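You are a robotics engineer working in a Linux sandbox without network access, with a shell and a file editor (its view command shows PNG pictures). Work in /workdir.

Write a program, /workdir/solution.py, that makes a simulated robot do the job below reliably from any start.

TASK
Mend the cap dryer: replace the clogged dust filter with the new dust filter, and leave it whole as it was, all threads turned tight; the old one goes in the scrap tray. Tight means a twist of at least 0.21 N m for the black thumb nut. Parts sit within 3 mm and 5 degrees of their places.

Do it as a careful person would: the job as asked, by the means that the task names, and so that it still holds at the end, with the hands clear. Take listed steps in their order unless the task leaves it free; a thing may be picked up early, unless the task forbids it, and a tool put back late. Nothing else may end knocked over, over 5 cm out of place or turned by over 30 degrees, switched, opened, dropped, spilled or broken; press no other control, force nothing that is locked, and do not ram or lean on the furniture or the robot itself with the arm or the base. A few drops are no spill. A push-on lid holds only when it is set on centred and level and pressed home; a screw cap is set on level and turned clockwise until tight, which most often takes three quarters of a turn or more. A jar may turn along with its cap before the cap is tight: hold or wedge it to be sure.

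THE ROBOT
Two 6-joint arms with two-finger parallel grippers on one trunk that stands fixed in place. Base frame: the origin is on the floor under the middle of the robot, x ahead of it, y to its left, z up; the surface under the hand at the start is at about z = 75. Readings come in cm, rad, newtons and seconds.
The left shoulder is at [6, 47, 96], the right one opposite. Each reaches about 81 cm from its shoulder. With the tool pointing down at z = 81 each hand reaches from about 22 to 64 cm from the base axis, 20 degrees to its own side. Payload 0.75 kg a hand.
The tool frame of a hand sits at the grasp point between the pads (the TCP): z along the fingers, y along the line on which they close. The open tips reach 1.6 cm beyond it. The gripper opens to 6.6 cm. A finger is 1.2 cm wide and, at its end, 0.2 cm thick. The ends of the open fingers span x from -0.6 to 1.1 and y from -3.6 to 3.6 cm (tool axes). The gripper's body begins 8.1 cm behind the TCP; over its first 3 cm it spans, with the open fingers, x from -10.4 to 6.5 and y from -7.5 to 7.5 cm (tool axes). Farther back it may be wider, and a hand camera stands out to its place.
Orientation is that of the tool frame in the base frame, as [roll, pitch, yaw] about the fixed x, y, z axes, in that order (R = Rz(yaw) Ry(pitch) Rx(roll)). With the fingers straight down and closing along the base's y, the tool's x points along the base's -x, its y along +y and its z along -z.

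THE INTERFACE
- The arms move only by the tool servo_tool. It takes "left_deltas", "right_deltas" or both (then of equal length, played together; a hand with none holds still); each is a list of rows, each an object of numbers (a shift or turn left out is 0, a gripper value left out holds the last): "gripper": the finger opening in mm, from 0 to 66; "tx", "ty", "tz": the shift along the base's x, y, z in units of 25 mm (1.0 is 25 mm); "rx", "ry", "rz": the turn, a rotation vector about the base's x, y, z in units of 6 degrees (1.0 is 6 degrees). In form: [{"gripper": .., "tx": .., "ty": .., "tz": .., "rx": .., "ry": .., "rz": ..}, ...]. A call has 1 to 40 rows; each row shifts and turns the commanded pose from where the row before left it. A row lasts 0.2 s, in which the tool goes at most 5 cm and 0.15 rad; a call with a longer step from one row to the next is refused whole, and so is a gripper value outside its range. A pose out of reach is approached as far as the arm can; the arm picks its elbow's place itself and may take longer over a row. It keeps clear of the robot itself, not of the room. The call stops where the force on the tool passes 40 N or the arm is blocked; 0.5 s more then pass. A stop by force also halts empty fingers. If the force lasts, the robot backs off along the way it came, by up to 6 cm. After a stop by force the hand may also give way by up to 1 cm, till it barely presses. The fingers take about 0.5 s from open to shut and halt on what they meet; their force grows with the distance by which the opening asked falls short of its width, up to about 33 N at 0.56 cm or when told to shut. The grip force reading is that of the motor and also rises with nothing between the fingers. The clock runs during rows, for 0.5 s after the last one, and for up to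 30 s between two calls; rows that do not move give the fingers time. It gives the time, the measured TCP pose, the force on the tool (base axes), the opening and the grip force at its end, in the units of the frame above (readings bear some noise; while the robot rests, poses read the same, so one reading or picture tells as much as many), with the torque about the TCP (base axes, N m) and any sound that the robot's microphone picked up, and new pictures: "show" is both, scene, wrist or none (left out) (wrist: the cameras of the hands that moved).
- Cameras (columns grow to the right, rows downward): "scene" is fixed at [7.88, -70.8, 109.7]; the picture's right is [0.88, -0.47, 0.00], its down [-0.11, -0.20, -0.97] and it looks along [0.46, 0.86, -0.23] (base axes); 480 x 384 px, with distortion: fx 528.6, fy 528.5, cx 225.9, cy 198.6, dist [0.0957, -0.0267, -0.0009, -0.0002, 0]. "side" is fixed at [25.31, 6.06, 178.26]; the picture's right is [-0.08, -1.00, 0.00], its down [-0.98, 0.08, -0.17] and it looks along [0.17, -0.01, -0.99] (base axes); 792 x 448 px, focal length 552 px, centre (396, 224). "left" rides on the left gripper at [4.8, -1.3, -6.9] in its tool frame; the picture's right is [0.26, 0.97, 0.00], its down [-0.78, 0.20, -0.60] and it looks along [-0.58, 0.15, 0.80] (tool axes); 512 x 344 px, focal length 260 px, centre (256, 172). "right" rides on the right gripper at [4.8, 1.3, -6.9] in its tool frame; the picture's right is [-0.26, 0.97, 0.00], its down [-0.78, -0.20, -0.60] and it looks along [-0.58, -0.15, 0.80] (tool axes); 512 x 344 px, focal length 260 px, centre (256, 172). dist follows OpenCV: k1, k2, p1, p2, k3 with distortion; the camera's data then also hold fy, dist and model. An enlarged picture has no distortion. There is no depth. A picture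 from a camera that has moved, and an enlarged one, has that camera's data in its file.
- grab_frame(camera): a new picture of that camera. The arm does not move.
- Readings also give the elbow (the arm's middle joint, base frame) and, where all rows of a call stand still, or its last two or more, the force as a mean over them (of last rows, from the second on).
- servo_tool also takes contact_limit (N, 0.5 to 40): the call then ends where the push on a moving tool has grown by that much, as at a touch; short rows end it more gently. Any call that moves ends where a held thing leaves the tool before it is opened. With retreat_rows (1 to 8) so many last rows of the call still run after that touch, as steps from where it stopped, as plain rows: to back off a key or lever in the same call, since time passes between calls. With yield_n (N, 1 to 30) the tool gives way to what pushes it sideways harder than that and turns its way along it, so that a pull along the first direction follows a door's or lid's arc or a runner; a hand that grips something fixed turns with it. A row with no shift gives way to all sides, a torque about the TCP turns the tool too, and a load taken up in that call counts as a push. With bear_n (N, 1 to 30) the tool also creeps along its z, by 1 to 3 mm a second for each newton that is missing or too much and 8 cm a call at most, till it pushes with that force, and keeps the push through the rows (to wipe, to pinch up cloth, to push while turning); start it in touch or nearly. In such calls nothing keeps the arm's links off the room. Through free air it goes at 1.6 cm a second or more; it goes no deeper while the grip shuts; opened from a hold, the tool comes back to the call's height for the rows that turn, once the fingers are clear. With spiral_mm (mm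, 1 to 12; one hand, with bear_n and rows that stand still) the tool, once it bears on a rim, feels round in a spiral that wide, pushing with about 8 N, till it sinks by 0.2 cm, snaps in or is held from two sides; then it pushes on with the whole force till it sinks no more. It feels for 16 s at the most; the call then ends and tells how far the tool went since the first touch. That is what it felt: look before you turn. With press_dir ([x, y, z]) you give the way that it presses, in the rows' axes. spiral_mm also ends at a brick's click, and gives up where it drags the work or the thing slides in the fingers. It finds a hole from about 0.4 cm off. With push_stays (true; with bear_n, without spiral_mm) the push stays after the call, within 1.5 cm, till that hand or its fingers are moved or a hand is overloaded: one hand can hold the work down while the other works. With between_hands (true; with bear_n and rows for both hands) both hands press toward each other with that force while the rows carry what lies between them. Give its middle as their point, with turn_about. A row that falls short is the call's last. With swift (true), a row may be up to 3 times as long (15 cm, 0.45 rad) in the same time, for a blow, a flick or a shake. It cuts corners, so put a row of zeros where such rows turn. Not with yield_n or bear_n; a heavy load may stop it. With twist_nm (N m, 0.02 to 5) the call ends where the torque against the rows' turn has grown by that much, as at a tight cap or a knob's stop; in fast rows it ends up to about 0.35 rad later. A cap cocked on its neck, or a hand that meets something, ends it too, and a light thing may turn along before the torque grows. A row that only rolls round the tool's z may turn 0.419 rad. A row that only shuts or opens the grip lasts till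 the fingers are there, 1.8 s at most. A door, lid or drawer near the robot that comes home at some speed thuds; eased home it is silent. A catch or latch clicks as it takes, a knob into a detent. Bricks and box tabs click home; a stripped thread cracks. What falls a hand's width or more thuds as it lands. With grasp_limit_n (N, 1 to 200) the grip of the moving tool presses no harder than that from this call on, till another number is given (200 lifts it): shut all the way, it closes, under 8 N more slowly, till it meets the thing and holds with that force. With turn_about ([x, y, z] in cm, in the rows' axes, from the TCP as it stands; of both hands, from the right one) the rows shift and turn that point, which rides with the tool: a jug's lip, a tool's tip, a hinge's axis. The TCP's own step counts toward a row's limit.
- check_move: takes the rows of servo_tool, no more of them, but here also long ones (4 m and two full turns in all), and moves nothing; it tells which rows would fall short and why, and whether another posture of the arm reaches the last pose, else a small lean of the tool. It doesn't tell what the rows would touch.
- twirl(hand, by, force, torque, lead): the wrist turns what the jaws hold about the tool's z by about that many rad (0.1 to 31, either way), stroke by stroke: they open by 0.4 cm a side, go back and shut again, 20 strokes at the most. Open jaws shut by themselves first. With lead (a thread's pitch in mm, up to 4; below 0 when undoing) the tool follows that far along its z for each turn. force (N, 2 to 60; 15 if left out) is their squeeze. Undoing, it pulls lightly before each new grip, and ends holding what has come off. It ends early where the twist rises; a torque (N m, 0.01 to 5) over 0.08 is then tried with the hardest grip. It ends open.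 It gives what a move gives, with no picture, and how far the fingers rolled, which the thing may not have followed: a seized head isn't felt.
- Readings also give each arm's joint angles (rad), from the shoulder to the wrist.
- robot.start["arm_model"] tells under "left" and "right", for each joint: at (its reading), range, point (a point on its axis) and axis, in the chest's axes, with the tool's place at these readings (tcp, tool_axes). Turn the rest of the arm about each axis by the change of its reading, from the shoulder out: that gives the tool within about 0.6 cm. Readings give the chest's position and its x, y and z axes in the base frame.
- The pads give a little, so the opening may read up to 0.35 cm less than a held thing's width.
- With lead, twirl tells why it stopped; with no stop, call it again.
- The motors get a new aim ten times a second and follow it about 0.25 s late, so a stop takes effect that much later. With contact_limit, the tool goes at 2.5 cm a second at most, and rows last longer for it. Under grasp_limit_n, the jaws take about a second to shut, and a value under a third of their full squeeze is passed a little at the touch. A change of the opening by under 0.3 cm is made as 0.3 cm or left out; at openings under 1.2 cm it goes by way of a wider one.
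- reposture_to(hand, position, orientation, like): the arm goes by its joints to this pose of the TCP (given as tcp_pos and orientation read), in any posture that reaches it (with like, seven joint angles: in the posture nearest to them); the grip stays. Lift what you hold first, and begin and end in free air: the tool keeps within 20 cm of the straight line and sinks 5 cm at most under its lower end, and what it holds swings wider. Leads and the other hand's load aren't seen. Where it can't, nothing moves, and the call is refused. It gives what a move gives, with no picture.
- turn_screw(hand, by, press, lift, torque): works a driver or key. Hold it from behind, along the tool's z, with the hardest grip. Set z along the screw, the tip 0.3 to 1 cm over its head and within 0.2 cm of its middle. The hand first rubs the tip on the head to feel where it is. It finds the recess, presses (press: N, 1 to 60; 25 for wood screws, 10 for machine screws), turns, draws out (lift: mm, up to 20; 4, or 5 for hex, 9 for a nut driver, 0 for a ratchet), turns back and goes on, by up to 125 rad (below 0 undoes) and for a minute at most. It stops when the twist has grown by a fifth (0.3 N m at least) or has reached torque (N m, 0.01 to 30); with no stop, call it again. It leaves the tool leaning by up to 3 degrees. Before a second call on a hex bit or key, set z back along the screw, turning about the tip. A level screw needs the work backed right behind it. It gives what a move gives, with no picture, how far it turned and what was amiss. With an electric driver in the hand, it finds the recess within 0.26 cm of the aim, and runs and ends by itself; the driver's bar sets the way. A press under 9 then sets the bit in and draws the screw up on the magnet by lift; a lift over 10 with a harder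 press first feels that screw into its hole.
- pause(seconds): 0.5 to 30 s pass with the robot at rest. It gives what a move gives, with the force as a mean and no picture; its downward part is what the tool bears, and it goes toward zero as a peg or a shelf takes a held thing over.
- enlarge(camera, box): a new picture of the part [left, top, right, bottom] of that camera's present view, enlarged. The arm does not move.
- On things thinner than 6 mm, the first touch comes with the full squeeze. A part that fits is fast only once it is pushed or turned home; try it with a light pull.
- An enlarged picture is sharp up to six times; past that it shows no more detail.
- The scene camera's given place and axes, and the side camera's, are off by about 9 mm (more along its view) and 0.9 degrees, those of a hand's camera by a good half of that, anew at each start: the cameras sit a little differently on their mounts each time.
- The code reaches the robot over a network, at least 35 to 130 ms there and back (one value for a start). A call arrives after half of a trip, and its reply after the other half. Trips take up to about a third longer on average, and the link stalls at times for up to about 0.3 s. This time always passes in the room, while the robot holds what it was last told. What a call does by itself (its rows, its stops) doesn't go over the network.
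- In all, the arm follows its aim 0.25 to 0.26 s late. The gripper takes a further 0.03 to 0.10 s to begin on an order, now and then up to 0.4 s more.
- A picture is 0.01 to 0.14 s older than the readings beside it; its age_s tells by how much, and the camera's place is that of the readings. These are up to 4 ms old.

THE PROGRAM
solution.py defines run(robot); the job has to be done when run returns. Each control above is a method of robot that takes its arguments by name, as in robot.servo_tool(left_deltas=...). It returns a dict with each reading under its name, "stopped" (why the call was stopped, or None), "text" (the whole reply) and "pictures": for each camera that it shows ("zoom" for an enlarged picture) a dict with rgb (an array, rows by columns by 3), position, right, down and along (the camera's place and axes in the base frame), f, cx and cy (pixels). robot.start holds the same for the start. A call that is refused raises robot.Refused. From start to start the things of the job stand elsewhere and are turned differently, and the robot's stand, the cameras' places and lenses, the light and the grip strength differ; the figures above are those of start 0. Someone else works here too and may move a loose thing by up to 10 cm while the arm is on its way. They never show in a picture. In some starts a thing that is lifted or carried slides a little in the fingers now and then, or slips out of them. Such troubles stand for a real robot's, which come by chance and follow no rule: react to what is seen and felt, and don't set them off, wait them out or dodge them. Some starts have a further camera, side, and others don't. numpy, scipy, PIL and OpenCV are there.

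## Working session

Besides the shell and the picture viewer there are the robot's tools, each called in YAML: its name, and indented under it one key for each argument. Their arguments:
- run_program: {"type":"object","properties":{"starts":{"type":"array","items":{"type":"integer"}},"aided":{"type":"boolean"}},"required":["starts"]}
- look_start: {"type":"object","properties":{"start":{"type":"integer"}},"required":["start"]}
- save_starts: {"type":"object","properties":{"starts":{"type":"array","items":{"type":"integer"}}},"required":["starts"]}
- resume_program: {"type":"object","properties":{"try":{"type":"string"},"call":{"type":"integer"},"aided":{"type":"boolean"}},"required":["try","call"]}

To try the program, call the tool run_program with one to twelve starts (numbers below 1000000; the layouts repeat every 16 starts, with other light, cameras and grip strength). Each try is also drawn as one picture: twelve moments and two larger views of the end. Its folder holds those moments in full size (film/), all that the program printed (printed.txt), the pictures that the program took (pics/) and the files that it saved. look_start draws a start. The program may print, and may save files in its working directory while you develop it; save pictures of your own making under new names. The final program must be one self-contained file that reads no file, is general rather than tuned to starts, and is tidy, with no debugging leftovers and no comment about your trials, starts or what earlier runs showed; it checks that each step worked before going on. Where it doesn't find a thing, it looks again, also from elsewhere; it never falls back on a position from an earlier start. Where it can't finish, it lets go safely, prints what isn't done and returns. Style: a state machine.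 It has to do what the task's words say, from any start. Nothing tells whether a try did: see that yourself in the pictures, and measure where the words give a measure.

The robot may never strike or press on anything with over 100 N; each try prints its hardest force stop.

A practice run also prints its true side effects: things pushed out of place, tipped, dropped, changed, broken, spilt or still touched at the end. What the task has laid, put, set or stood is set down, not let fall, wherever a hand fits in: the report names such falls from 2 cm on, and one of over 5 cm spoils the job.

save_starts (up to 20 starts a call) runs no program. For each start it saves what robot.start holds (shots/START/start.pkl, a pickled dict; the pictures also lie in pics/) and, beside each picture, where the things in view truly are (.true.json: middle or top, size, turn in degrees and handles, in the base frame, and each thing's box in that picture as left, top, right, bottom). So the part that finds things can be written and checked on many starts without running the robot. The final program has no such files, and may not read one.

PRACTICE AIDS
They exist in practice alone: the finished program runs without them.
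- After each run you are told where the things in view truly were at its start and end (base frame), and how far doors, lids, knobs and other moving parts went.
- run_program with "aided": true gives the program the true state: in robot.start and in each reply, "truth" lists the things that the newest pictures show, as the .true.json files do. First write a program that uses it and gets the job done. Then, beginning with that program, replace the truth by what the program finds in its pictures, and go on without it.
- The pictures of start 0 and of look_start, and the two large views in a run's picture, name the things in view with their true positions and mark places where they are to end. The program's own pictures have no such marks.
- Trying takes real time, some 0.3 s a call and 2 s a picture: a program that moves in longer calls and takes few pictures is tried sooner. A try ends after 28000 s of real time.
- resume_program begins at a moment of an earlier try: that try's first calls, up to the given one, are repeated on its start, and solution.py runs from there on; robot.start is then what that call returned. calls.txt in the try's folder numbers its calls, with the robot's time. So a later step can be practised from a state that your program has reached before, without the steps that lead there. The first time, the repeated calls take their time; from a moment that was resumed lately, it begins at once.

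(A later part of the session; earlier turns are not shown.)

```bash
cd /workdir && cat src/j_job.py
```

```text
# ---------------------------------------------------------------- the job

TIGHT = 0.21        # N m, as the task asks
TIGHT_AIM = 0.32
PATIENCE = 20       # how many troubles are put up with
LOOKOUTS = ((40, 16), (45, -8), (34, 26), (48, -18), (48, 12), (32, 0))


class State(enum.Enum):
    """Each state is run by the method of Job with its name, which gives the next state."""

    (SURVEY, CHOOSE, UNSCREW, DRAW_OFF, PLAN, MAKE_ROOM, APPROACH, GRASP, LIFT, CARRY, SET_DOWN, SEAT, RELEASE, SCREW,
     TIGHTEN, RECOVER, SEARCH, GIVE_UP, FINISH, END) = range(20)


def teal_spots(view):
    """Pixels in the middle of the view's teal patches, the largest first."""
    mask = ((view.tones[..., 1] < -2.0) & (view.tones[..., 2] < -0.8)).astype(np.uint8)
    _, _, stats, middles = cv2.connectedComponentsWithStats(mask)
    areas = stats[1:, cv2.CC_STAT_AREA]
    return [middles[1 + k] + 0.5 for k in np.argsort(-areas)[:4] if areas[k] > 60]


def redness(view, tones):
    return np.where((tones[:, 1] > 2.0) & (tones[:, 2] > 0.9), 1.0, -1.0)


def levelled(T, z=BOARD_TOP):
    return upright(T[0, 3], T[1, 3], z, yaw_of(T))


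class Job:
    def __init__(self, robot):
        self.robot, self.arms = robot, [Arm(robot, "left"), Arm(robot, "right")]
        self.belief = Belief(self.arms)
        self.bench = bench = Bench(self.belief)
        self.planner = Planner(bench, self.arms)
        outer = [bench.cage, *bench.nuts, bench.hood, bench.guard, bench.charcoal]
        self.steps = ([(part, Site.BOARD) for part in outer] + [(bench.clogged, Site.TRAY)]
                      + [(part, Site.DRYER) for part in [bench.fresh] + outer[::-1]])
        self.state, self.troubles, self.last_trouble, self.stops = State.SURVEY, 0, "", 0
        self.arm = self.arms[1]
        self.hold = self.site = self.taker = self.target = self.stroke = self.anchor = None

    def run(self):
        while self.state is not State.END:
            try:
                self.state = getattr(self, self.state.name.lower())()
            except (Trouble, self.robot.Refused) as trouble:
                self.note(trouble)
                self.state = State.RECOVER
            if self.troubles >= PATIENCE and self.state in (State.RECOVER, State.PLAN):
                self.state = State.GIVE_UP

    def note(self, trouble):
        self.troubles, self.last_trouble = self.troubles + 1, str(trouble)

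    @property
    def part(self):
        return self.steps[0][0]

    # ------------------------------------------------------------ moving about

    def travel(self, goal, opening=None):
        arm, holding = self.arm, self.steps and self.part.site is Site.HAND
        load = (self.part, self.hold) if holding else ()
        for T in self.planner.route(arm, goal, max(arm.opening, opening or 0), *load):
            arm.go(T, 2.0 if holding else 3.0, opening)

    def rest(self):
        self.travel(shift(28, 42 * self.arm.side, BOARD_TOP + 34) @ pointing_down(math.pi, 0.1))

    def use(self, arm):
        if self.arm is not arm:
            self.rest()
        self.arm = arm

    def look_from_above(self, point, height, used):
        used.append(self.planner.viewpoint(self.arm, np.array([point[0], point[1], BOARD_TOP]), height, used))
        self.travel(used[-1], WIDE_OPEN)
        if not self.arm.calibrated:
            self.arm.calibrate()
        return self.arm.look()

    # ------------------------------------------------------------ seeing

    def sight_dryer(self, view, radius=0.0, turns=(0.0,), but=None):
        solids, others = self.bench.dryer_model(but)
        if self.part.site is Site.HAND:
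            others.append(Placed(self.part.solids, self.arm.T @ self.hold))
        return self.belief.sight(self.arm, view, solids, others, radius, turns)

    def find_dryer(self, view):
        """Find the dryer for the first time, by the teal knob of its cage."""
        bench, fits = self.bench, []
        solids = [BASE] + [Placed(part.solids, part.seat) for part in (bench.cage, bench.hood, *bench.nuts)]
        knob = bench.cage.seat[2, 3] + bench.cage.top - 0.5
        for pixel in teal_spots(view):
            guess = shift(*view.on_level(pixel, BOARD_TOP + knob)[:2], BOARD_TOP)
            spread = self.belief.spread_at(self.arm, guess[:3, 3]) + spread_of(0.6, 0.6, 0.2, 0.01, 0.01, 0.05)
            for start in scan(view, [BASE], guess, 3.5, HALF_ROUND, keep=3):
                start = nudged(start, np.r_[0, 0, 0, np.cross(UP, twist_between(start, guess)[:3]) / knob])
                near = locate(view, solids, start, 0.2 * spread)[0]
                fits.append(fit_edges(view, solids, near.T, guess @ spin("z", yaw_of(near.T)), spread))
        best = max(fits, key=lambda fit: fit.merit, default=None)
        if best and best.holds(0.5, 120):
            self.belief.dryer = levelled(best.T)
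            if not self.belief.take_in(self.arm, view, solids, (), best.T):
                self.belief.dryer = None

    def find_loose(self, view, part, guess, radius):
        """The fit of a part that stands within radius of guess, or None."""
        bench = self.bench
        spread = spread_of(0.5, 0.5, 0.35, 0.03, 0.03, 0.1)
        for fit in locate(view, part.solids, guess, spread, bench.screens(part), radius, part.turns):
            room = min(thing.distance(fit.T[:3, 3] + 0.3 * UP) for thing in bench.obstacles(part, tray=False))
            fits_in = room > 0.8 * part.hull[0].radius or guess[2, 3] > BOARD_TOP + 4
            if fit.holds(0.5 if radius < 5 else 0.62, 20) and fits_in:
                return fit
        return None

    def find_on_seat(self, view, part, rises=(0.0,)):
        """Whether the view shows the part on or over its seat. If it doesn't sit right there, it counts as astray."""
        seat, spread = self.bench.dryer @ part.seat, spread_of(0.3, 0.3, 0.3, 0.04, 0.04, 0.05)
        fit = max((locate(view, part.solids, shift(z=rise) @ seat, spread, self.bench.screens(part), 0.8)[0]
                   for rise in rises), key=lambda fit: fit.merit)
        off = twist_between(seat, fit.T)
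        if not fit.holds(0.5, 15) or off[2] < -0.7:
            return False
        right = norm(off[:2]) < part.leeway and abs(off[2]) < 0.35 and norm(off[3:5]) < 0.08
        part.site, part.pose = Site.DRYER if right or part.threaded else Site.ASTRAY, fit.T
        return True

    def find_tray(self, views, guess, radius):
        others = [Placed(part.hull, self.bench.pose_of(part)) for part in self.bench.standing()]
        if self.part.site is Site.HAND:
            others.append(Placed(self.part.hull, self.arm.T @ self.hold))
        tray, cover = find_patch(views, redness, TRAY[0].half[:2], levelled(guess, BOARD_TOP + 2), radius,
                                 wrap(HALF_ROUND[:9], math.pi / 2), others)
        if cover > 0.4:
            self.bench.tray = levelled(tray)
        return cover > 0.4

    def find_board(self, views):
        """The board is the patch that has the colour round the dryer's foot."""
        things = [Placed([BASE], self.bench.dryer), Placed(Cage.hull, self.bench.pose_of(self.bench.cage))]
        ring = apply(self.bench.dryer, np.c_[13 * np.cos(around(90)), 9 * np.sin(around(90)), np.zeros(90)])
        colours = {view: np.median(view.sample(view.project(ring[view.shows(ring, things)])[0][None])[0], axis=0)
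                   for view in views if view.shows(ring, things).sum() > 10}

        def likeness(view, tones):
            return np.where(np.linalg.norm((tones - colours[view])[:, 1:], axis=1) < 0.6, 1.0, -1.0)

        board, cover = find_patch(colours, likeness, BOARD_HALF, shift(42, 5, BOARD_TOP), 18.0,
                                  span(-0.12, 0.12, 0.02), things)
        return board if cover > 0.5 else None

    def tray_has_moved(self, view):
        before = self.bench.tray
        if not self.find_tray([view], before, 12.0):
            self.arm.go(self.planner.above(self.arm, self.arm.T, 14.0, self.arm.opening), 1.5)
            if not self.find_tray([self.arm.look()], before, 16.0):
                raise Trouble("the tray isn't where it was")
            return True
        return norm((self.bench.tray - before)[:2, 3]) > 1.0

    def observe(self, radius, view=None):
        """Look at the part where it lies. Gives how far it is from where it was thought to be."""
        part, before, view = self.part, self.bench.pose_of(self.part), view or self.arm.look()
        if part.site is Site.DRYER:
            found = self.sight_dryer(view, radius)
        else:
            found = self.find_loose(view, part, levelled(before) if part.site is Site.BOARD else before, radius)
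            part.pose = found.T if found else before
        if not found:
            raise Trouble("the %s isn't where it was" % part.name)
        moved = twist_between(before, self.bench.pose_of(part))
        return norm(moved[:3]) + 8 * abs(moved[5])

    def inspect_hold(self):
        """Look at how the part sits in the fingers, and give the view."""
        arm, part, view = self.arm, self.part, self.arm.look()
        if abs(arm.opening - part.width) > 0.45:
            raise Trouble("the %s isn't in the fingers" % part.name)
        held, across = arm.T @ self.hold, arm.T[:3, 1]
        swing = np.r_[np.cross(across, held[:3, 3] - apply(arm.T, PADS)), across]
        spread = spread_of(0.25, 0.25, 0.25, 0.02, 0.02, 0.06) + np.outer(swing, swing) * 0.12 ** 2
        best = locate(view, part.solids, held, spread, radius=0.8)[0]
        for angle in (0.15, -0.15, 0.3, -0.3, 0.5, -0.5):
            if best.share < 0.6:
                swung = arm.T @ shift(*PADS) @ spin("y", angle) @ shift(*-PADS) @ self.hold
                best = max(best, locate(view, part.solids, swung, spread, radius=0.8)[0], key=lambda fit: fit.merit)
        if not best.holds(0.4, 15):
            raise Trouble("the %s can't be made out in the fingers" % part.name)
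        self.hold = inv(arm.T) @ best.T
        return view

    # ------------------------------------------------------------ states: taking stock

    def survey(self):
        bench, views, used = self.bench, {arm: [] for arm in self.arms}, {arm: [] for arm in self.arms}
        for arm in self.arms:
            arm.go(self.planner.raised(arm, arm.T, BOARD_TOP + 30)[1], 2.0)
        for k, point in enumerate(LOOKOUTS):
            self.use(self.arms[k % 2])
            for _ in range(2):
                aim = point if bench.dryer is None or views[self.arm] else bench.dryer[:2, 3]
                view = self.look_from_above(aim, 38.0, used[self.arm])
                if bench.dryer is None:
                    self.find_dryer(view)
                if bench.dryer is not None and self.sight_dryer(view, 3.0):
                    views[self.arm].append(view)
            if all(views[arm] and arm.calibrated for arm in self.arms) and self.take_stock(sum(views.values(), [])):
                return State.CHOOSE
        self.last_trouble = "the dryer, the new filter or the tray can't be found"
        return State.GIVE_UP

    def take_stock(self, views):
        bench, board = self.bench, self.find_board(views)
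        if board is None or not self.find_tray(views, board, 34.0):
            return False
        fits = [self.find_loose(view, bench.fresh, board, 32.0) for view in views]
        fits = [fit for fit in fits if fit and fit.holds(0.5, 40)]
        if fits:
            bench.fresh.pose = max(fits, key=lambda fit: fit.merit).T
            bench.board, bench.fresh.site = board, Site.BOARD
        return bool(fits)

    def choose(self):
        part, site = self.steps[0]
        on_stud = isinstance(part, Nut) and part.site is Site.DRYER
        if part.site is site and (not on_stud or part.tight):
            self.steps = self.steps[1:]
            return State.CHOOSE if self.steps else State.FINISH
        if on_stud:
            return State.SCREW if site is Site.DRYER else State.UNSCREW
        return State.PLAN

    # ------------------------------------------------------------ states: moving a part

    def plan(self):
        cage = self.bench.cage
        cost, arm, self.hold, self.site, self.taker = self.planner.transfer(*self.steps[0], self.arm)
        if cost >= (CROWDED if cage.site is Site.BOARD and not cage.shifted and self.part is not cage else np.inf):
            return State.MAKE_ROOM
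        self.use(arm)
        return State.APPROACH

    def make_room(self):
        """Have the bulkiest of the waiting parts put further aside."""
        waiting = [part for part in self.bench.standing(self.part) if part.site is Site.BOARD and not part.shifted]
        if not waiting:
            raise Trouble("no arm can move the %s" % self.part.name)
        part = max(waiting, key=lambda part: part.bulk)
        part.site, part.shifted = Site.ASTRAY, True
        self.steps.insert(0, (part, Site.BOARD))
        return State.PLAN

    def grasp_pose(self, rise=0.0):
        return shift(z=rise) @ self.bench.pose_of(self.part) @ inv(self.hold)

    def approach(self):
        part, arm = self.part, self.arm
        over = part.top - part.grip + 1.5
        self.travel(self.planner.above(arm, self.grasp_pose(), over + 3.0, part.gape), part.gape)
        if self.observe(3.5) > 2.0:
            return State.PLAN
        arm.go(self.planner.above(arm, self.grasp_pose(), over, part.gape), 1.0)
        return State.GRASP if self.observe(2.0) < 1.0 else State.PLAN

    def grasp(self):
        part, arm, bench = self.part, self.arm, self.bench
        arm.align(self.grasp_pose(part.top - part.grip + 1.0), 0.25, 2)
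        arm.descend(self.grasp_pose(0.2))
        if self.observe(1.0) > 0.6:
            raise Trouble("the %s has moved" % part.name)
        arm.align(self.grasp_pose(), 0.1, 3)
        before = arm.T
        arm.grip(0.0)
        if abs(arm.opening - part.width) > 0.35:
            raise Trouble("the fingers missed the %s" % part.name)
        self.hold = inv(before) @ bench.pose_of(part)
        return State.LIFT

    def lift(self):
        part, arm, bench = self.part, self.arm, self.bench
        start, site, part.pose = arm.T, part.site, bench.pose_of(part)
        part.site = Site.HAND
        if not arm.pull(shift(z=0.8) @ start, 4):
            arm.go(start, 0.5)
            part.site = site
            raise Trouble("the %s doesn't come off" % part.name)
        arm.go(shift(z=bench.lift_from(part, part.pose, site)) @ start, 0.5)
        if site is Site.DRYER:
            self.belief.loosen(0.15, 0.02)
        self.inspect_hold()
        return State.CARRY

    def carry(self):
        part, arm, planner = self.part, self.arm, self.planner
        cost, self.target = planner.placing(arm, part, self.hold, self.site, *planner.places(part, self.site, self.taker))
        if not np.isfinite(cost):
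            if self.site is Site.BOARD:
                raise Trouble("there is no place for the %s" % part.name)
            self.site = Site.BOARD
            return State.CARRY
        if self.site is Site.DRYER:
            self.travel(planner.peek(arm, part, self.hold, self.target))
            self.target = inv(self.bench.dryer) @ self.target
            return State.SEAT
        self.travel(shift(z=self.bench.lift_from(part, self.target, self.site)) @ self.target @ inv(self.hold))
        return State.SET_DOWN

    def set_down(self):
        part, arm = self.part, self.arm
        view = self.inspect_hold()
        if self.site is Site.TRAY and self.tray_has_moved(view):
            return State.CARRY
        arm.descend(shift(z=0.7) @ self.target @ inv(self.hold))
        if self.site is Site.TRAY and self.tray_has_moved(self.inspect_hold()):
            raise Trouble("the tray has moved")
        arm.press_down(3.0)
        if (arm.T @ self.hold)[2, 3] > self.target[2, 3] + 0.7:
            raise Trouble("something is under the %s" % part.name)
        return State.RELEASE

    def seat(self):
        part, arm, bench = self.part, self.arm, self.bench

        def at(height):
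            return bench.dryer @ shift(z=height - part.seat[2, 3]) @ self.target @ inv(self.hold)

        def seated():
            return (inv(bench.dryer) @ arm.T @ self.hold)[2, 3] < part.seat[2, 3] + 0.3

        def guide():
            return apply(self.hold, part.guide * UP)

        if not self.sight_dryer(self.inspect_hold(), 2.5):
            raise Trouble("the dryer can't be made out")
        arm.go(at(part.clear), 1.0)
        arm.align(at(part.clear), 0.15, 2)
        arm.descend(at(part.entry + 0.7))
        self.sight_dryer(self.inspect_hold())
        arm.align(at(part.entry + 0.4), 0.2, 2)
        arm.steer(at(part.entry), guide(), 0.06)
        if not isinstance(part, Nut):
            arm.press_down(3.0)
        if not seated():
            arm.press_down(4.0, spiral_mm=4)
        if not seated():
            arm.press_down(3.0)
        self.belief.loosen(0.1, 0.01)
        if not seated():
            raise Trouble("the %s doesn't find its seat" % part.name)
        for _ in range(3 if part is bench.cage else 0):   # its pin has play in the hood
            self.sight_dryer(self.inspect_hold())
            if norm(apply(inv(bench.dryer) @ arm.T, guide())[:2]) < 0.08:
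                break
            arm.steer(at(part.entry), guide(), 0.05, 3)
        return State.RELEASE

    def let_go(self):
        arm, part = self.arm, self.part
        arm.grip(part.gape)
        arm.go(shift(z=part.top - part.grip + 1.0) @ arm.T, 0.5)

    def release(self):
        part, arm = self.part, self.arm
        part.site, part.pose = self.site, arm.T @ self.hold
        self.let_go()
        arm.go(self.planner.above(arm, arm.T, 2.0, part.gape), 1.5)
        view = arm.look()
        if part.site is not Site.DRYER:
            self.observe(1.5, view)
            if part.site is Site.TRAY:
                self.find_tray([view], self.bench.tray, 12.0)
                part.site = self.bench.site_at(part.pose)
        elif not (self.sight_dryer(view, 1.5, but=part) and self.find_on_seat(view, part)):
            raise Trouble("the %s doesn't show on its seat" % part.name)
        elif part.site is Site.ASTRAY:
            part.leeway += 0.05
            self.note("the %s doesn't sit right" % part.name)
        return State.CHOOSE

    # ------------------------------------------------------------ states: the nuts

    def stroke_pose(self, roll=0.0, rise=0.0):
        """The tool round the nut, rolled from mid-stroke and raised by so much."""
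        return shift(z=rise) @ self.bench.pose_of(self.part) @ self.stroke @ spin("z", roll)

    def straddle(self):
        """Bring the open fingers round the nut."""
        arm, self.stroke = self.planner.strokes(self.part, self.arm)
        self.use(arm)
        self.travel(self.planner.above(arm, self.stroke_pose(), 4.0, NUT_GAPE), NUT_GAPE)
        self.observe(3.0)
        arm.go(self.planner.above(arm, self.stroke_pose(), 1.8, NUT_GAPE), 1.0)
        self.observe(1.0)
        arm.align(self.stroke_pose(rise=1.3), 0.2, 2)
        arm.descend(self.stroke_pose(rise=0.2))
        self.part.wound, self.stops, self.anchor = False, 0, None

    def see_nut(self):
        """Look where the strokes have left the dryer, and how high the nut stands on its stud."""
        nut, bench, view = self.part, self.bench, self.arm.look()
        self.belief.loosen(0.2, 0.02)
        seen = self.sight_dryer(view, 1.2, but=nut)
        spread = spread_of(0.12, 0.12, 0.15, 0.01, 0.01, 0.01)
        fit = locate(view, nut.solids, bench.pose_of(nut), spread, bench.screens(nut))[0]
        if not (seen and fit.holds(0.4, 15)):
            raise Trouble("the %s doesn't show on its stud" % nut.name)
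        nut.seen_at((inv(bench.dryer) @ fit.T)[2, 3])

    def centre_on_nut(self, roll, play=0.0):
        """Stand round the nut, and give that pose. Within play the hand keeps to its first place.

        The strokes draw the nut onto the hand's axis, so a hand that always followed would walk off with the dryer.
        """
        for _ in range(2):
            self.see_nut()
            tool = self.stroke_pose(roll)
            self.anchor = self.stroke_pose() if self.anchor is None else self.anchor
            back = (self.anchor - self.stroke_pose())[:2, 3]
            tool = shift(*back * min(1.0, play / max(norm(back), 0.01))) @ tool
            miss = self.arm.miss(tool)
            if not play or norm(miss[:3]) > 0.3 or norm(miss[3:]) > 0.05:
                self.arm.align(tool, 0.1, 3)
            if norm(miss[3:]) < 0.2:
                break
        return tool

    def wind(self, sweep, count=4, force=LIGHT_GRIP, play=0.45, keep_hold=False):
        """Give the nut some strokes, clockwise if sweep is positive. Gives whether they all ran."""
        nut, tool = self.part, self.centre_on_nut(-sweep / 2, play)
        stopped, nut.wound = self.arm.strokes(tool, count, sweep, NUT_GAPE, force, keep_hold), True
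        self.stops = self.stops + 1 if stopped else 0
        if self.stops > 2:
            raise Trouble(stopped)
        if stopped:
            self.arm.grip(NUT_GAPE)
        else:
            nut.turns_out -= count * sweep / SWEEP / 8
        return not stopped

    def leave_nut(self):
        self.see_nut()
        self.arm.align(self.stroke_pose(), 0.2, 1)
        self.arm.go(self.stroke_pose(rise=1.5), 0.5)

    def unscrew(self):
        nut = self.part
        self.straddle()
        if nut.rise < 0.1 or nut.tight:
            self.wind(-SWEEP / 2, 3, FIRM_GRIP, 0.0)
        nut.tight, start = False, nut.turns_out
        while nut.turns_out < Nut.thread_turns - (0.9 if nut.rise > 0.35 else -2.0):
            if nut.turns_out > start + 3 and nut.rise < 0.12:
                nut.turns_out, nut.tight = 0.0, True
                raise Trouble("the %s doesn't turn" % nut.name)
            self.wind(-SWEEP)
        return State.DRAW_OFF

    def draw_off(self):
        """One more stroke, and a try to lift the nut: once it is loose, a new grip could knock it off its stud."""
        nut, arm, bench = self.part, self.arm, self.bench
        if nut.turns_out > Nut.thread_turns + 5:
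            nut.turns_out = Nut.thread_turns - 1.0
            raise Trouble("the %s doesn't come off" % nut.name)
        if not self.wind(-SWEEP, 1, play=0.3, keep_hold=True):
            return State.DRAW_OFF
        if abs(arm.opening - nut.width) > 0.45:
            raise Trouble("the fingers missed the %s" % nut.name)
        start, self.hold = arm.T, inv(arm.T) @ bench.pose_of(nut)
        self.belief.loosen(0.2, 0.02)
        for rise in (1.3, 2.3):
            arm.go(shift(z=rise) @ start, 0.5)
            if self.dryer_hangs():
                arm.go(start, 0.5)
                arm.play([STILL] + [arm.roll(SWEEP / 2)] * 2, NUT_GAPE)
                return State.DRAW_OFF
        nut.comes_off()
        nut.site, nut.pose, self.site, self.taker = Site.HAND, bench.pose_of(nut), Site.BOARD, arm
        arm.grip(0.0)
        arm.go(shift(z=bench.lift_from(nut, nut.pose, Site.DRYER)) @ start, 0.5)
        self.inspect_hold()
        return State.CARRY

    def dryer_hangs(self):
        """Whether the lifted nut has taken its end of the dryer along."""
        nut, dryer, view = self.part, self.bench.dryer, self.arm.look()
        solids, others = self.bench.dryer_model(but=nut)
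        others = [other for other in others if other.solids is not nut.solids]
        others.append(Placed(nut.solids, self.arm.T @ self.hold))
        far = -math.copysign(BASE.half[0], nut.seat[0, 3])
        tilt = (others[-1].T - dryer @ nut.seat)[2, 3] / (far - nut.seat[0, 3])
        spread = self.belief.prediction(self.arm)[1] + spread_of(0.3, 0.3, 0.03, 0.003, 0.003, 0.03)
        level, *hanging = (locate(view, solids, dryer @ shift(far) @ spin("y", share * tilt) @ shift(-far), spread,
                                  others)[0] for share in (0.0, 0.65, 0.9))
        return any(fit.holds(0.45) and fit.merit > 1.2 * level.merit for fit in hanging)

    def screw(self):
        nut = self.part
        self.straddle()
        if not nut.threaded:
            nut.threaded = True
            self.wind(SWEEP, 1, play=0.0)
        while nut.turns_out > (0.0 if nut.rise < 0.25 else -2.5):
            if nut.rise > Nut.pitch * nut.turns_out + 0.35:
                return self.start_nut_anew()
            if not self.wind(SWEEP, play=0.0 if nut.turns_out > Nut.thread_turns - 0.5 else 0.45) and nut.turns_out < 1:
                break
        return State.TIGHTEN

    def start_nut_anew(self):
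        nut = self.part
        self.note("the %s doesn't run down its stud" % nut.name)
        nut.turns_out, nut.tight = min(nut.rise / Nut.pitch, Nut.thread_turns) - 1.0, True
        self.steps.insert(0, (nut, Site.BOARD))
        self.leave_nut()
        return State.CHOOSE

    def wrench(self):
        """Grip the nut hard and turn it in small steps till it is tight. Gives the highest twist."""
        arm = self.arm
        self.centre_on_nut(-SWEEP / 2)
        arm.align(self.stroke_pose(-SWEEP / 2) @ shift(x=-0.7 * PADS[0]), 0.1, 2)
        arm.play([arm.roll(0.06)] * 2)
        friction, twists = max(arm.twist, 0.03), [0.0]
        arm.grip(0.0)
        width = arm.opening
        while len(twists) < 13 and twists[-1] < TIGHT_AIM and arm.opening > width - 0.15:
            if arm.play([arm.roll(0.05)]):
                break
            twists.append(arm.twist - friction)
        arm.grip(NUT_GAPE)
        return max(twists)

    def tighten(self):
        nut, best, before = self.part, 0.0, self.bench.dryer
        for _ in range(8):
            twist = self.wrench()
            best = max(best, twist)
            if twist >= TIGHT_AIM - 0.03 or abs(twist_between(before, self.bench.dryer)[5]) > 0.12:
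                break
            if twist < 0.08:
                self.wind(SWEEP)
        self.see_nut()
        if nut.rise > 0.3:
            return self.start_nut_anew()
        self.leave_nut()
        if best < TIGHT + 0.03:
            raise Trouble("the %s isn't tight yet" % nut.name)
        nut.tight = True
        return State.CHOOSE

    # ------------------------------------------------------------ states: when something has gone wrong

    def recover(self):
        part, arm, bench = self.part, self.arm, self.bench
        if bench.board is None:
            return State.SURVEY
        if part.site is Site.HAND:
            part.pose = arm.T @ self.hold
            if abs(arm.opening - part.width) < 0.45:
                over_dryer = norm((part.pose - bench.dryer @ part.seat)[:2, 3]) < 1.5
                rise = bench.lift_from(part, part.pose, Site.DRYER) if over_dryer else 1.5
                arm.go(shift(z=min(rise, max(1.0, BOARD_TOP + part.clear - part.pose[2, 3]))) @ arm.T, 0.5)
                if self.troubles % 3 == 0:
                    self.site = Site.BOARD
                self.inspect_hold()
                return State.CARRY
            part.site = Site.ASTRAY
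        arm.grip(max(arm.opening, part.gape))
        arm.move(self.planner.above(arm, arm.T, part.top - part.grip + 2.0, part.gape), 0.5)
        return State.SEARCH

    def search(self):
        part, bench, used = self.part, self.bench, []
        last = bench.pose_of(part)
        for height, radius in ((24.0, 11.0), (30.0, 14.0), (36.0, 22.0), (38.0, 30.0)):
            view = self.look_from_above(last[:2, 3], max(height, last[2, 3] - BOARD_TOP + part.top + 14), used)
            seen = self.sight_dryer(view, 11.0, wrap(HALF_ROUND, math.pi), but=part)
            if seen and part.site in (Site.DRYER, Site.ASTRAY) and self.find_on_seat(view, part, (0.0, 1.5)):
                return State.CHOOSE
            for level in () if part.threaded else (BOARD_TOP, BOARD_TOP + BASE_TOP):
                fit = self.find_loose(view, part, levelled(last, level), radius)
                if fit:
                    self.find_tray([view], bench.tray, 12.0)
                    part.site, part.pose = bench.site_at(fit.T), fit.T
                    return State.CHOOSE
        self.last_trouble = "the %s can't be found" % part.name
        return State.GIVE_UP

    def give_up(self):
        left = ["%s to the %s" % (part.name, site.name.lower()) for part, site in self.steps]
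        print("Stopped, because %s. Not done: %s." % (self.last_trouble, "; ".join(left)))
        try:
            if self.part.site is Site.HAND:
                self.site, self.taker = Site.BOARD, self.arm
                self.carry()
                self.arm.descend(shift(z=0.8) @ self.target @ inv(self.hold))
        except (Trouble, self.robot.Refused):
            pass
        try:
            if self.part.site is Site.HAND:
                for _ in range(3):
                    self.arm.press_down(2.0)
                self.part.site, self.part.pose = Site.ASTRAY, self.arm.T @ self.hold
            self.let_go()
            self.rest()
        except (Trouble, self.robot.Refused):
            pass
        return State.END

    def finish(self):
        print("The new dust filter is in, the dryer is whole with both nuts tight, and the old filter is in the tray.")
        try:
            self.rest()
        except (Trouble, self.robot.Refused):
            pass
        return State.END


def run(robot):
    Job(robot).run()
```

```bash
cd /workdir && cat src/f_arm.py src/g_belief.py src/h_parts.py
```

```text
# ---------------------------------------------------------------- one arm

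# how far each joint's command has to lead it before it moves, backwards and forwards
FRICTION_BAND = np.array([[-0.002, -0.017, -0.004, -0.002, -0.003, -0.002], [0.002, 0.009, 0.004, 0.002, 0.003, 0.002]])
ARM_STIFFNESS = np.array([15000.0, 15000.0, 20000.0])   # of the first three joints, in N cm a rad
WIDE_OPEN = 6.6
LIGHT_GRIP, FIRM_GRIP = 8.0, 40.0


def lead_for(change, ramp):
    """The lead that moves each joint by that change; a change under ramp gets only its share."""
    return np.minimum(np.abs(change) / ramp, 1) * np.where(change < 0, *FRICTION_BAND)


def row_of(twist, opening):
    steps = np.r_[twist[:3] / 2.5, np.degrees(twist[3:]) / 6]
    row = dict(zip(("tx", "ty", "tz", "rx", "ry", "rz"), map(float, steps)))
    if opening is not None:
        row["gripper"] = float(np.clip(10 * opening, 0, 66))
    return row


class Arm:
    """Moves the tool to true poses: the readings are corrected by the estimated joint offsets."""

    def __init__(self, robot, name):
        self.robot, self.name, self.side = robot, name, 1 if name == "left" else -1
        self.chain = Chain(robot.start["arm_model"][name], np.array(robot.start["chest position"], float))
        self.lens, self.mount, self.calibrated = robot.start["pictures"][name], nominal_mount(self.side), False
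        self.body = body_points(self.side)
        self.offsets, self.slack, self.travel = np.zeros((3, 6))
        self.q = np.array(robot.start[name + "_joint angles"], float)[MOVING]
        self.take_readings(robot.start)

    def take_readings(self, reply):
        def read(name):
            return np.array(reply[self.name + "_" + name], float)

        self.reading = pose(read("tcp_pos"), Rotation.from_euler("xyz", read("orientation")).as_matrix())
        q = read("joint angles")[MOVING]
        self.jacobian = self.chain.jacobian(q)
        q += np.clip(self.joint_step(twist_between(self.chain.forward(q), self.reading)), -0.005, 0.005)
        self.travel = self.travel + np.abs(q - self.q)
        self.q, self.opening = q, float(read("gripper_width"))
        self.force, self.twist = read("contact_force"), -float(read("moment") @ self.reading[:3, 2])

    def joint_step(self, twist):
        return np.linalg.lstsq(self.jacobian, twist, rcond=1e-4)[0]

    def jacobian_at(self, point):
        """How a point of the tool frame moves with the joints."""
        J = self.jacobian.copy()
        J[:3] -= skew(self.reading[:3, :3] @ point) @ J[3:]
        return J

    @property
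    def posture(self):
        return self.q + self.offsets

    @property
    def T(self):
        return self.chain.forward(self.posture)

    def miss(self, T):
        return twist_between(self.T, T)

    def play(self, twists, opening=None, **options):
        """Run rows, keeping track of how far each joint's command lies beyond it. Gives why they stopped."""
        openings = opening if isinstance(opening, list) else [opening] * len(twists)
        for k in range(0, len(twists), 40):
            part, before, command = twists[k:k + 40], self.q, self.reading
            rows = [row_of(twist, gap) for twist, gap in zip(part, openings[k:])]
            reply = self.robot.servo_tool(**{self.name + "_deltas": rows}, **options)
            self.take_readings(reply)
            if reply["stopped"]:
                self.slack = np.zeros(6)
                return reply["stopped"]
            for twist in part:
                command = nudged(command, twist)
            moved = self.q - before
            slack = self.slack + self.joint_step(twist_between(self.reading, command))
            self.slack = np.where(np.abs(moved) > 0.03, lead_for(moved, 0.03), np.clip(slack, *FRICTION_BAND))
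        return None

    def move(self, T, step=3.0, opening=None):
        """One move to the true pose T in rows of at most step, allowing for the joints' friction."""
        goal = self.chain.solve(T)
        if norm(twist_between(self.chain.forward(goal), T)[:3]) > 0.1:
            raise Trouble("a pose is out of the %s arm's reach" % self.name)
        change = goal - self.posture
        poses = self.chain.path(self.posture, goal, step)
        first = twist_between(poses[0], self.chain.forward(self.q + self.slack))
        last = twist_between(poses[-1], self.chain.forward(self.q + change + lead_for(change, 0.003)))
        poses = [nudged(P, first + (last - first) * k / (len(poses) - 1)) for k, P in enumerate(poses)]
        return self.play([twist_between(P, Q) for P, Q in zip(poses, poses[1:])], opening)

    def go(self, T, step=3.0, opening=None):
        stopped = self.move(T, step, opening)
        if stopped:
            raise Trouble(stopped)

    def descend(self, T):
        """Go down slowly in short legs. The soft joints keep a push low, and a leg that falls short tells of it."""
        start, way = self.T, self.miss(T)
        legs = max(1, math.ceil(norm(way[:3]) / 2.6))
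        for k in range(1, legs + 1):
            leg = nudged(start, way * k / legs)
            self.go(leg, 0.5)
            if self.miss(leg)[2] < -1.2:
                raise Trouble("something is under the %s hand" % self.name)

    def align(self, T, within, tries=6):
        for _ in range(tries):
            miss = self.miss(T)
            if norm(miss[:2]) < within and abs(miss[2]) < 0.12 and norm(miss[3:]) < 0.015:
                break
            self.go(T, 0.5)

    def steer(self, T, point, within, tries=5):
        """Bring a point of the tool frame over its place at T, by the turret and the wrist: they stick least."""
        light, weights = [0, 3, 4, 5], np.array([1.0, 1.0, 0.0, 3.0, 3.0, 8.0])
        for _ in range(tries):
            miss = twist_between(self.T @ shift(*point), T @ shift(*point))
            if norm(miss[:2]) < within and abs(miss[5]) < 0.012:
                break
            J, change = self.jacobian_at(point), np.zeros(6)
            change[light] = np.linalg.lstsq(weights[:, None] * J[:, light], 0.85 * weights * miss, rcond=None)[0]
            self.go(self.chain.forward(self.posture + change), 0.5)

    def pull(self, T, tries):
        """Rise to T, a little harder with each try. Gives whether the tool came along."""
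        for _ in range(tries):
            self.go(T, 0.5)
            if self.miss(T)[2] < 0.45:
                return True
        return False

    def press_down(self, force, **options):
        """Sink until the tool bears on something."""
        for _ in range(1 if options else 12):
            height = self.T[2, 3]
            self.play([STILL] * 8, bear_n=force, press_dir=[0, 0, -1], **options)
            self.slack = np.zeros(6)
            if height - self.T[2, 3] < 0.12:
                break

    def grip(self, opening, force=FIRM_GRIP):
        return self.play([STILL], opening, grasp_limit_n=force)

    def roll(self, angle):
        return np.r_[0, 0, 0, angle * self.reading[:3, 2]]

    def strokes(self, T, count, sweep, gape, force, keep_hold=False):
        """With the joints aimed at T and no further: shut, roll by sweep, open and roll back, count times."""
        k = math.ceil(abs(sweep) / 0.4)
        out, back = [STILL] + [self.roll(sweep / k)] * k + [STILL], [STILL] + [self.roll(-sweep / k)] * k + [STILL]
        self.slack[:3] = -self.force @ self.jacobian_at(-self.chain.hand * UP)[:3, :3] / ARM_STIFFNESS
        rows = [self.jacobian @ (self.chain.solve(T) - self.posture - self.slack), STILL] + (out + back) * count
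        openings = [gape] * 2 + ([0.0] * len(out) + [gape] * len(back)) * count
        return self.play(rows[:-len(back)] if keep_hold else rows, openings, grasp_limit_n=force)

    def picture(self):
        self.play([STILL])
        return self.robot.grab_frame(camera=self.name)["pictures"][self.name]

    def camera_at(self, T, opening):
        return Camera(self.lens, T @ self.mount, [finger_screen(T, opening)])

    def look(self):
        view = View(self.picture(), None)
        self.place_view(view)
        return view

    def place_view(self, view):
        view.T, view.screens = self.T @ self.mount, [finger_screen(self.T, self.opening)]

    def calibrate(self):
        """Find how the camera sits, from the fingers at two openings."""
        shots = []
        for opening in (3.0, WIDE_OPEN):
            self.grip(opening)
            shots.append((self.picture(), self.opening))
        fit = fit_mount(shots, nominal_mount(self.side))
        self.mount, self.calibrated = fit.T, fit.holds(0.6)
# ---------------------------------------------------------------- what is believed of the dryer's place and the arms' offsets

DRIFT = np.array([0.003, 0.004, 0.006, 0.007, 0.007, 0.012])   # of the joint offsets, over a long move


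class Belief:
    """A Kalman filter over both arms' joint offsets and the dryer's x, y, z and yaw."""

    def __init__(self, arms):
        self.arms, self.dryer = arms, None
        self.P = spread_of(*[0.02, 0.025, 0.04, 0.04, 0.04, 0.04] * 2, 3.0, 3.0, 0.2, 0.2)
        for arm in arms:   # the offsets turn the hand by degrees, but move its tips by millimetres only
            tool = shift(38, 10 * arm.side, 95) @ pointing_down(math.pi, 0.0)
            block, J = self.block(arm), arm.chain.jacobian(arm.chain.solve(tool))[:3]
            self.P[block, block] = inv(inv(self.P[block, block]) + J.T @ J / 0.4 ** 2)

    def block(self, arm):
        k = 6 * self.arms.index(arm)
        return slice(k, k + 6)

    def loosen(self, distance, turn):
        self.P[12:, 12:] += spread_of(distance, distance, 0, turn)

    def slopes(self, arm, point):
        """How a thing at point seems to shift and turn as the arm's offsets change."""
        block = self.block(arm)
        self.P[block, block] += spread_of(*DRIFT * min(norm(arm.travel), 1.0))
        arm.travel = np.zeros(6)
        carry = np.eye(6)
        carry[:3, 3:] = -skew(point - arm.T[:3, 3])
        H = np.zeros((6, 16))
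        H[:, block] = -carry @ arm.jacobian
        return H

    def spread_at(self, arm, point):
        """How far off a thing at point may seem to this arm."""
        H = self.slopes(arm, point)
        return H @ self.P @ H.T

    def prediction(self, arm):
        H = self.slopes(arm, self.dryer[:3, 3])
        H[[0, 1, 2, 5], [12, 13, 14, 15]] = 1
        return H, H @ self.P @ H.T + spread_of(0.02, 0.02, 0.02, 0.001, 0.001, 0.001)

    def sight(self, arm, view, solids, others=(), radius=0.0, turns=(0.0,)):
        """Look for the dryer up to radius from where it is expected, and take in what the view shows."""
        S = self.prediction(arm)[1]
        fit = locate(view, solids, self.dryer, S, others)[0]
        if radius:
            loose = S + spread_of(0.5, 0.5, 0.05, 0.005, 0.005, 0.04)
            other = locate(view, solids, self.dryer, loose, others, radius, turns)[0]
            if other.holds(0.45, 40) and other.merit > 1.15 * fit.merit + 3:
                fit, jump = other, twist_between(self.dryer, other.T)
                if jump @ np.linalg.solve(S, jump) > 16:
                    self.loosen(norm(jump[:2]), jump[5])
        return self.take_in(arm, view, solids, others, fit.T)

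    def take_in(self, arm, view, solids, others, start):
        """Fit the dryer from start and update the belief. Gives whether the view agreed."""
        H, S = self.prediction(arm)
        fit = fit_edges(view, solids, start, self.dryer, S, others, (3, 2))
        if not fit.holds(0.42, 18):
            return False
        change = self.P @ H.T @ np.linalg.solve(S, twist_between(self.dryer, fit.T))
        gain = fit.information @ inv(S @ fit.information + np.eye(6))
        self.P -= self.P @ H.T @ gain @ H @ self.P
        self.P = (self.P + self.P.T) / 2
        for each in self.arms:
            each.offsets = each.offsets + change[self.block(each)]
        self.dryer = nudged(self.dryer, np.r_[change[12:15], 0, 0, change[15]])
        arm.place_view(view)
        return True
# ---------------------------------------------------------------- the dryer's parts, and what stands round them

HEADINGS = around(24)
HALF_ROUND = around(36)[:18]   # the base and the hood look the same turned half round

PLATFORM = (17.3, 83.7)   # x and z of the front edge of the robot's own stand
BOARD_TOP = 75.8
BOARD_HALF = np.array([17.5, 32.0])
TRAY = [Box(6.25, 6.25, 0.0, 2.5)]
TRAY_FLOOR = 0.4

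STUD_X = 8.2
BASE_TOP = 5.5
BASE = Box(10.5, 5.75, 0.25, BASE_TOP, 0.7)
POST = Cylinder(0.37, 5.5, 11.5, drawn="")
STUDS = {x: Cylinder(0.3, 5.5, 7.0, x, "st") for x in (-STUD_X, STUD_X)}


class Site(enum.Enum):
    DRYER, BOARD, TRAY, HAND, ASTRAY = range(5)


class Part:
    """A part that is gripped across an upright round handle, width wide, at the height grip above its foot.

    Coming down to its seat, its foot is free of the dryer down to clear and meets a pin or a hole at entry.
    On the board it takes up about the radius bulk.
    yaw_cost is that of seating it turned to another of the HEADINGS than it came with.
    """

    round, yaw_cost = True, 0.5
    turns = (0.0,)   # at which to look for it when it may have been moved
    leeway = 0.3     # how far beside its seat it may seem to sit
    guide = 0.0      # the height above its foot of the hole or pin that finds the seat
    threaded = False
    shifted = False  # whether it has had to make room

    def __init__(self, name, seat_x, seat_z):
        self.name, self.seat = name, shift(seat_x, 0.0, seat_z)
        self.site, self.pose = Site.DRYER, None

    @property
    def gape(self):
        return self.width + 1.6


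class Disc(Part):
    width, entry, clear, bulk = 2.08, 11.5, 13.0, 4.5

    def __init__(self, name, seat_z, thickness, inner):
        super().__init__(name, 0.0, seat_z)
        self.grip, self.top = thickness + 0.85, thickness + 1.3
        self.hull = [Cylinder(3.585, 0.0, thickness), Cylinder(1.1, thickness, self.top, drawn="ts")]
        self.solids = self.hull + [Ring(inner, thickness), Ring(0.44, self.top)]


class Hood(Part):
    round, yaw_cost, turns = False, math.inf, wrap(HALF_ROUND, math.pi)
    width, grip, top, entry, clear, bulk = 3.45, 11.2, 13.5, 7.2, 13.0, 7.0
    hull = [Cylinder(4.17, 0.0, 7.0), Cylinder(1.8, 7.0, 12.7, drawn="sb"), Cylinder(1.55, 12.7, 13.5, drawn="t"),
            Box(9.68, 1.5, 0.0, 0.5, top_only=True)]
    solids = hull + [Ring(1.38, 13.5), Ring(0.37, 0.5, STUD_X), Ring(0.37, 0.5, -STUD_X)]


class Cage(Part):
    yaw_cost, turns, leeway = np.tile((1.5, math.inf), 12), np.radians([0, -7.5, 7.5, 15]), 0.17
    width, grip, top, entry, clear, bulk, guide = 2.01, 6.8, 7.8, 15.2, 20.3, 8.5, 4.5
    hull = [Cylinder(7.7, 0.0, 2.5), Cylinder(6.3, 2.5, 4.6), Cylinder(4.2, 4.6, 5.95), Cylinder(1.04, 5.95, 7.75)]
    solids = [Ring(7.68, 0.6), Ring(7.23, 0.6), Cylinder(2.18, 5.5, 5.97, drawn="t"), hull[-1],
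              Ribs(12, zip((7.4, 7.22, 6.67, 5.8, 4.64, 3.25, 1.69), (0.55, 1.74, 2.87, 3.88, 4.73, 5.38, 5.78)), 0.26)]


class Nut(Part):
    yaw_cost = 0.0
    width, grip, top, entry, clear, bulk = 2.5, 1.0, 1.4, 7.2, 9.5, 2.5
    hull = [Cylinder(1.37, 0.35, 1.4)]
    solids = hull + [Ring(0.33, 1.4)]
    tight_z, pitch, thread_turns = 6.0, 0.1, 6.2

    def __init__(self, name, seat_x):
        super().__init__(name, seat_x, self.tight_z)
        self.threaded = self.tight = True
        self.turns_out, self.height_error, self.wound = 0.0, 0.0, False

    @property
    def rise(self):
        """How far it stands above its tight place."""
        return self.seat[2, 3] - self.tight_z

    def seen_at(self, z):
        """Take in a measured height. Till the nut is wound, that only tells the error of the view."""
        if not self.wound:
            self.height_error = z - self.seat[2, 3]
        self.seat = shift(self.seat[0, 3], 0.0, self.tight_z + np.clip(z - self.height_error - self.tight_z, 0.0, 0.7))

    def comes_off(self):
        self.threaded, self.turns_out = False, self.thread_turns
        self.seat = shift(self.seat[0, 3], 0.0, self.tight_z + self.pitch * self.thread_turns)


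class Bench:
    """Where everything is."""

    def __init__(self, belief):
        self.belief, self.board, self.tray = belief, None, None
        self.cage, self.hood = Cage("dome cage", 0.0, 13.4), Hood("air hood", 0.0, 5.5)
        self.nuts = [Nut("first thumb nut", -STUD_X), Nut("second thumb nut", STUD_X)]
        self.guard, self.charcoal = Disc("filter guard", 10.0, 0.4, 3.25), Disc("charcoal filter", 8.0, 0.7, 3.36)
        self.clogged, self.fresh = Disc("clogged dust filter", 5.5, 1.2, 3.36), Disc("new dust filter", 5.5, 1.2, 3.36)
        self.fresh.site = None
        self.parts = [self.cage, *self.nuts, self.hood, self.guard, self.charcoal, self.clogged, self.fresh]

    @property
    def dryer(self):
        return self.belief.dryer

    def pose_of(self, part):
        return self.dryer @ part.seat if part.site is Site.DRYER else part.pose

    def site_at(self, T):
        """Where a loose part at the pose T is."""
        if T[2, 3] > BOARD_TOP + 4:
            return Site.ASTRAY
        return Site.TRAY if np.abs(apply(inv(self.tray), T[:3, 3])[:2]).max() < 3.2 else Site.BOARD

    def lift_from(self, part, T, site):
        """How far the part has to rise from the pose T to be free."""
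        if site is Site.DRYER or (site is Site.ASTRAY and T[2, 3] > BOARD_TOP + 4):
            return max(2.5, self.dryer[2, 3] + part.clear - T[2, 3])
        return 5.0 if site is Site.TRAY else 2.5

    def standing(self, but=None):
        return [part for part in self.parts if part.site not in (None, Site.HAND) and part is not but]

    def screens(self, but=None):
        """What may hide a thing from a camera."""
        return [Placed([BASE], self.dryer)] + [Placed(p.solids, self.pose_of(p)) for p in self.standing(but)]

    def dryer_model(self, but=None):
        """The solids by which the dryer is known in a picture, and the things that only hide it."""
        outer = [p for p in (self.cage, self.hood, *self.nuts) if p.site is Site.DRYER and p is not but]
        studs = [STUDS[nut.seat[0, 3]] for nut in self.nuts if nut.site is not Site.DRYER]
        return ([BASE, *studs] + [Placed(p.solids, p.seat) for p in outer],
                [Placed(p.solids, self.pose_of(p)) for p in self.standing() if p not in outer])

    def obstacles(self, but=None, tray=True):
        things = [Placed([BASE, POST, *STUDS.values()], self.dryer)]
        things += [Placed(part.hull, self.pose_of(part)) for part in self.standing(but)]
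        return things + ([Placed(TRAY, self.tray)] if tray else [])

    def surroundings(self, points):
        """The distance from each point to the robot's platform, and to where boxes or a leaflet may stand."""
        x, y, z = np.moveaxis(apply(inv(self.board), points), -1, 0)
        return np.minimum.reduce([corner_distance(points[..., 0] - PLATFORM[0], points[..., 2] - PLATFORM[1]),
                                  corner_distance(BOARD_HALF[1] + 2.0 - np.abs(y), z - 10.6),
                                  corner_distance(BOARD_HALF[0] + 3.5 + 0.25 * z - x, z - 26.0)])

    def room_at(self, points, but=None, tray=True):
        """The distance from each point to the nearest thing."""
        if self.board is None:
            return points[..., 2] - (BOARD_TOP + 23.0)
        return np.minimum.reduce([points[..., 2] - BOARD_TOP, self.surroundings(points)]
                                 + [thing.distance(points) for thing in self.obstacles(but, tray)])

    def margin_at(self, points):
        """How far each point lies within the board's edge."""
        return (BOARD_HALF - np.abs(apply(inv(self.board), points)[..., :2])).min(axis=-1)
```

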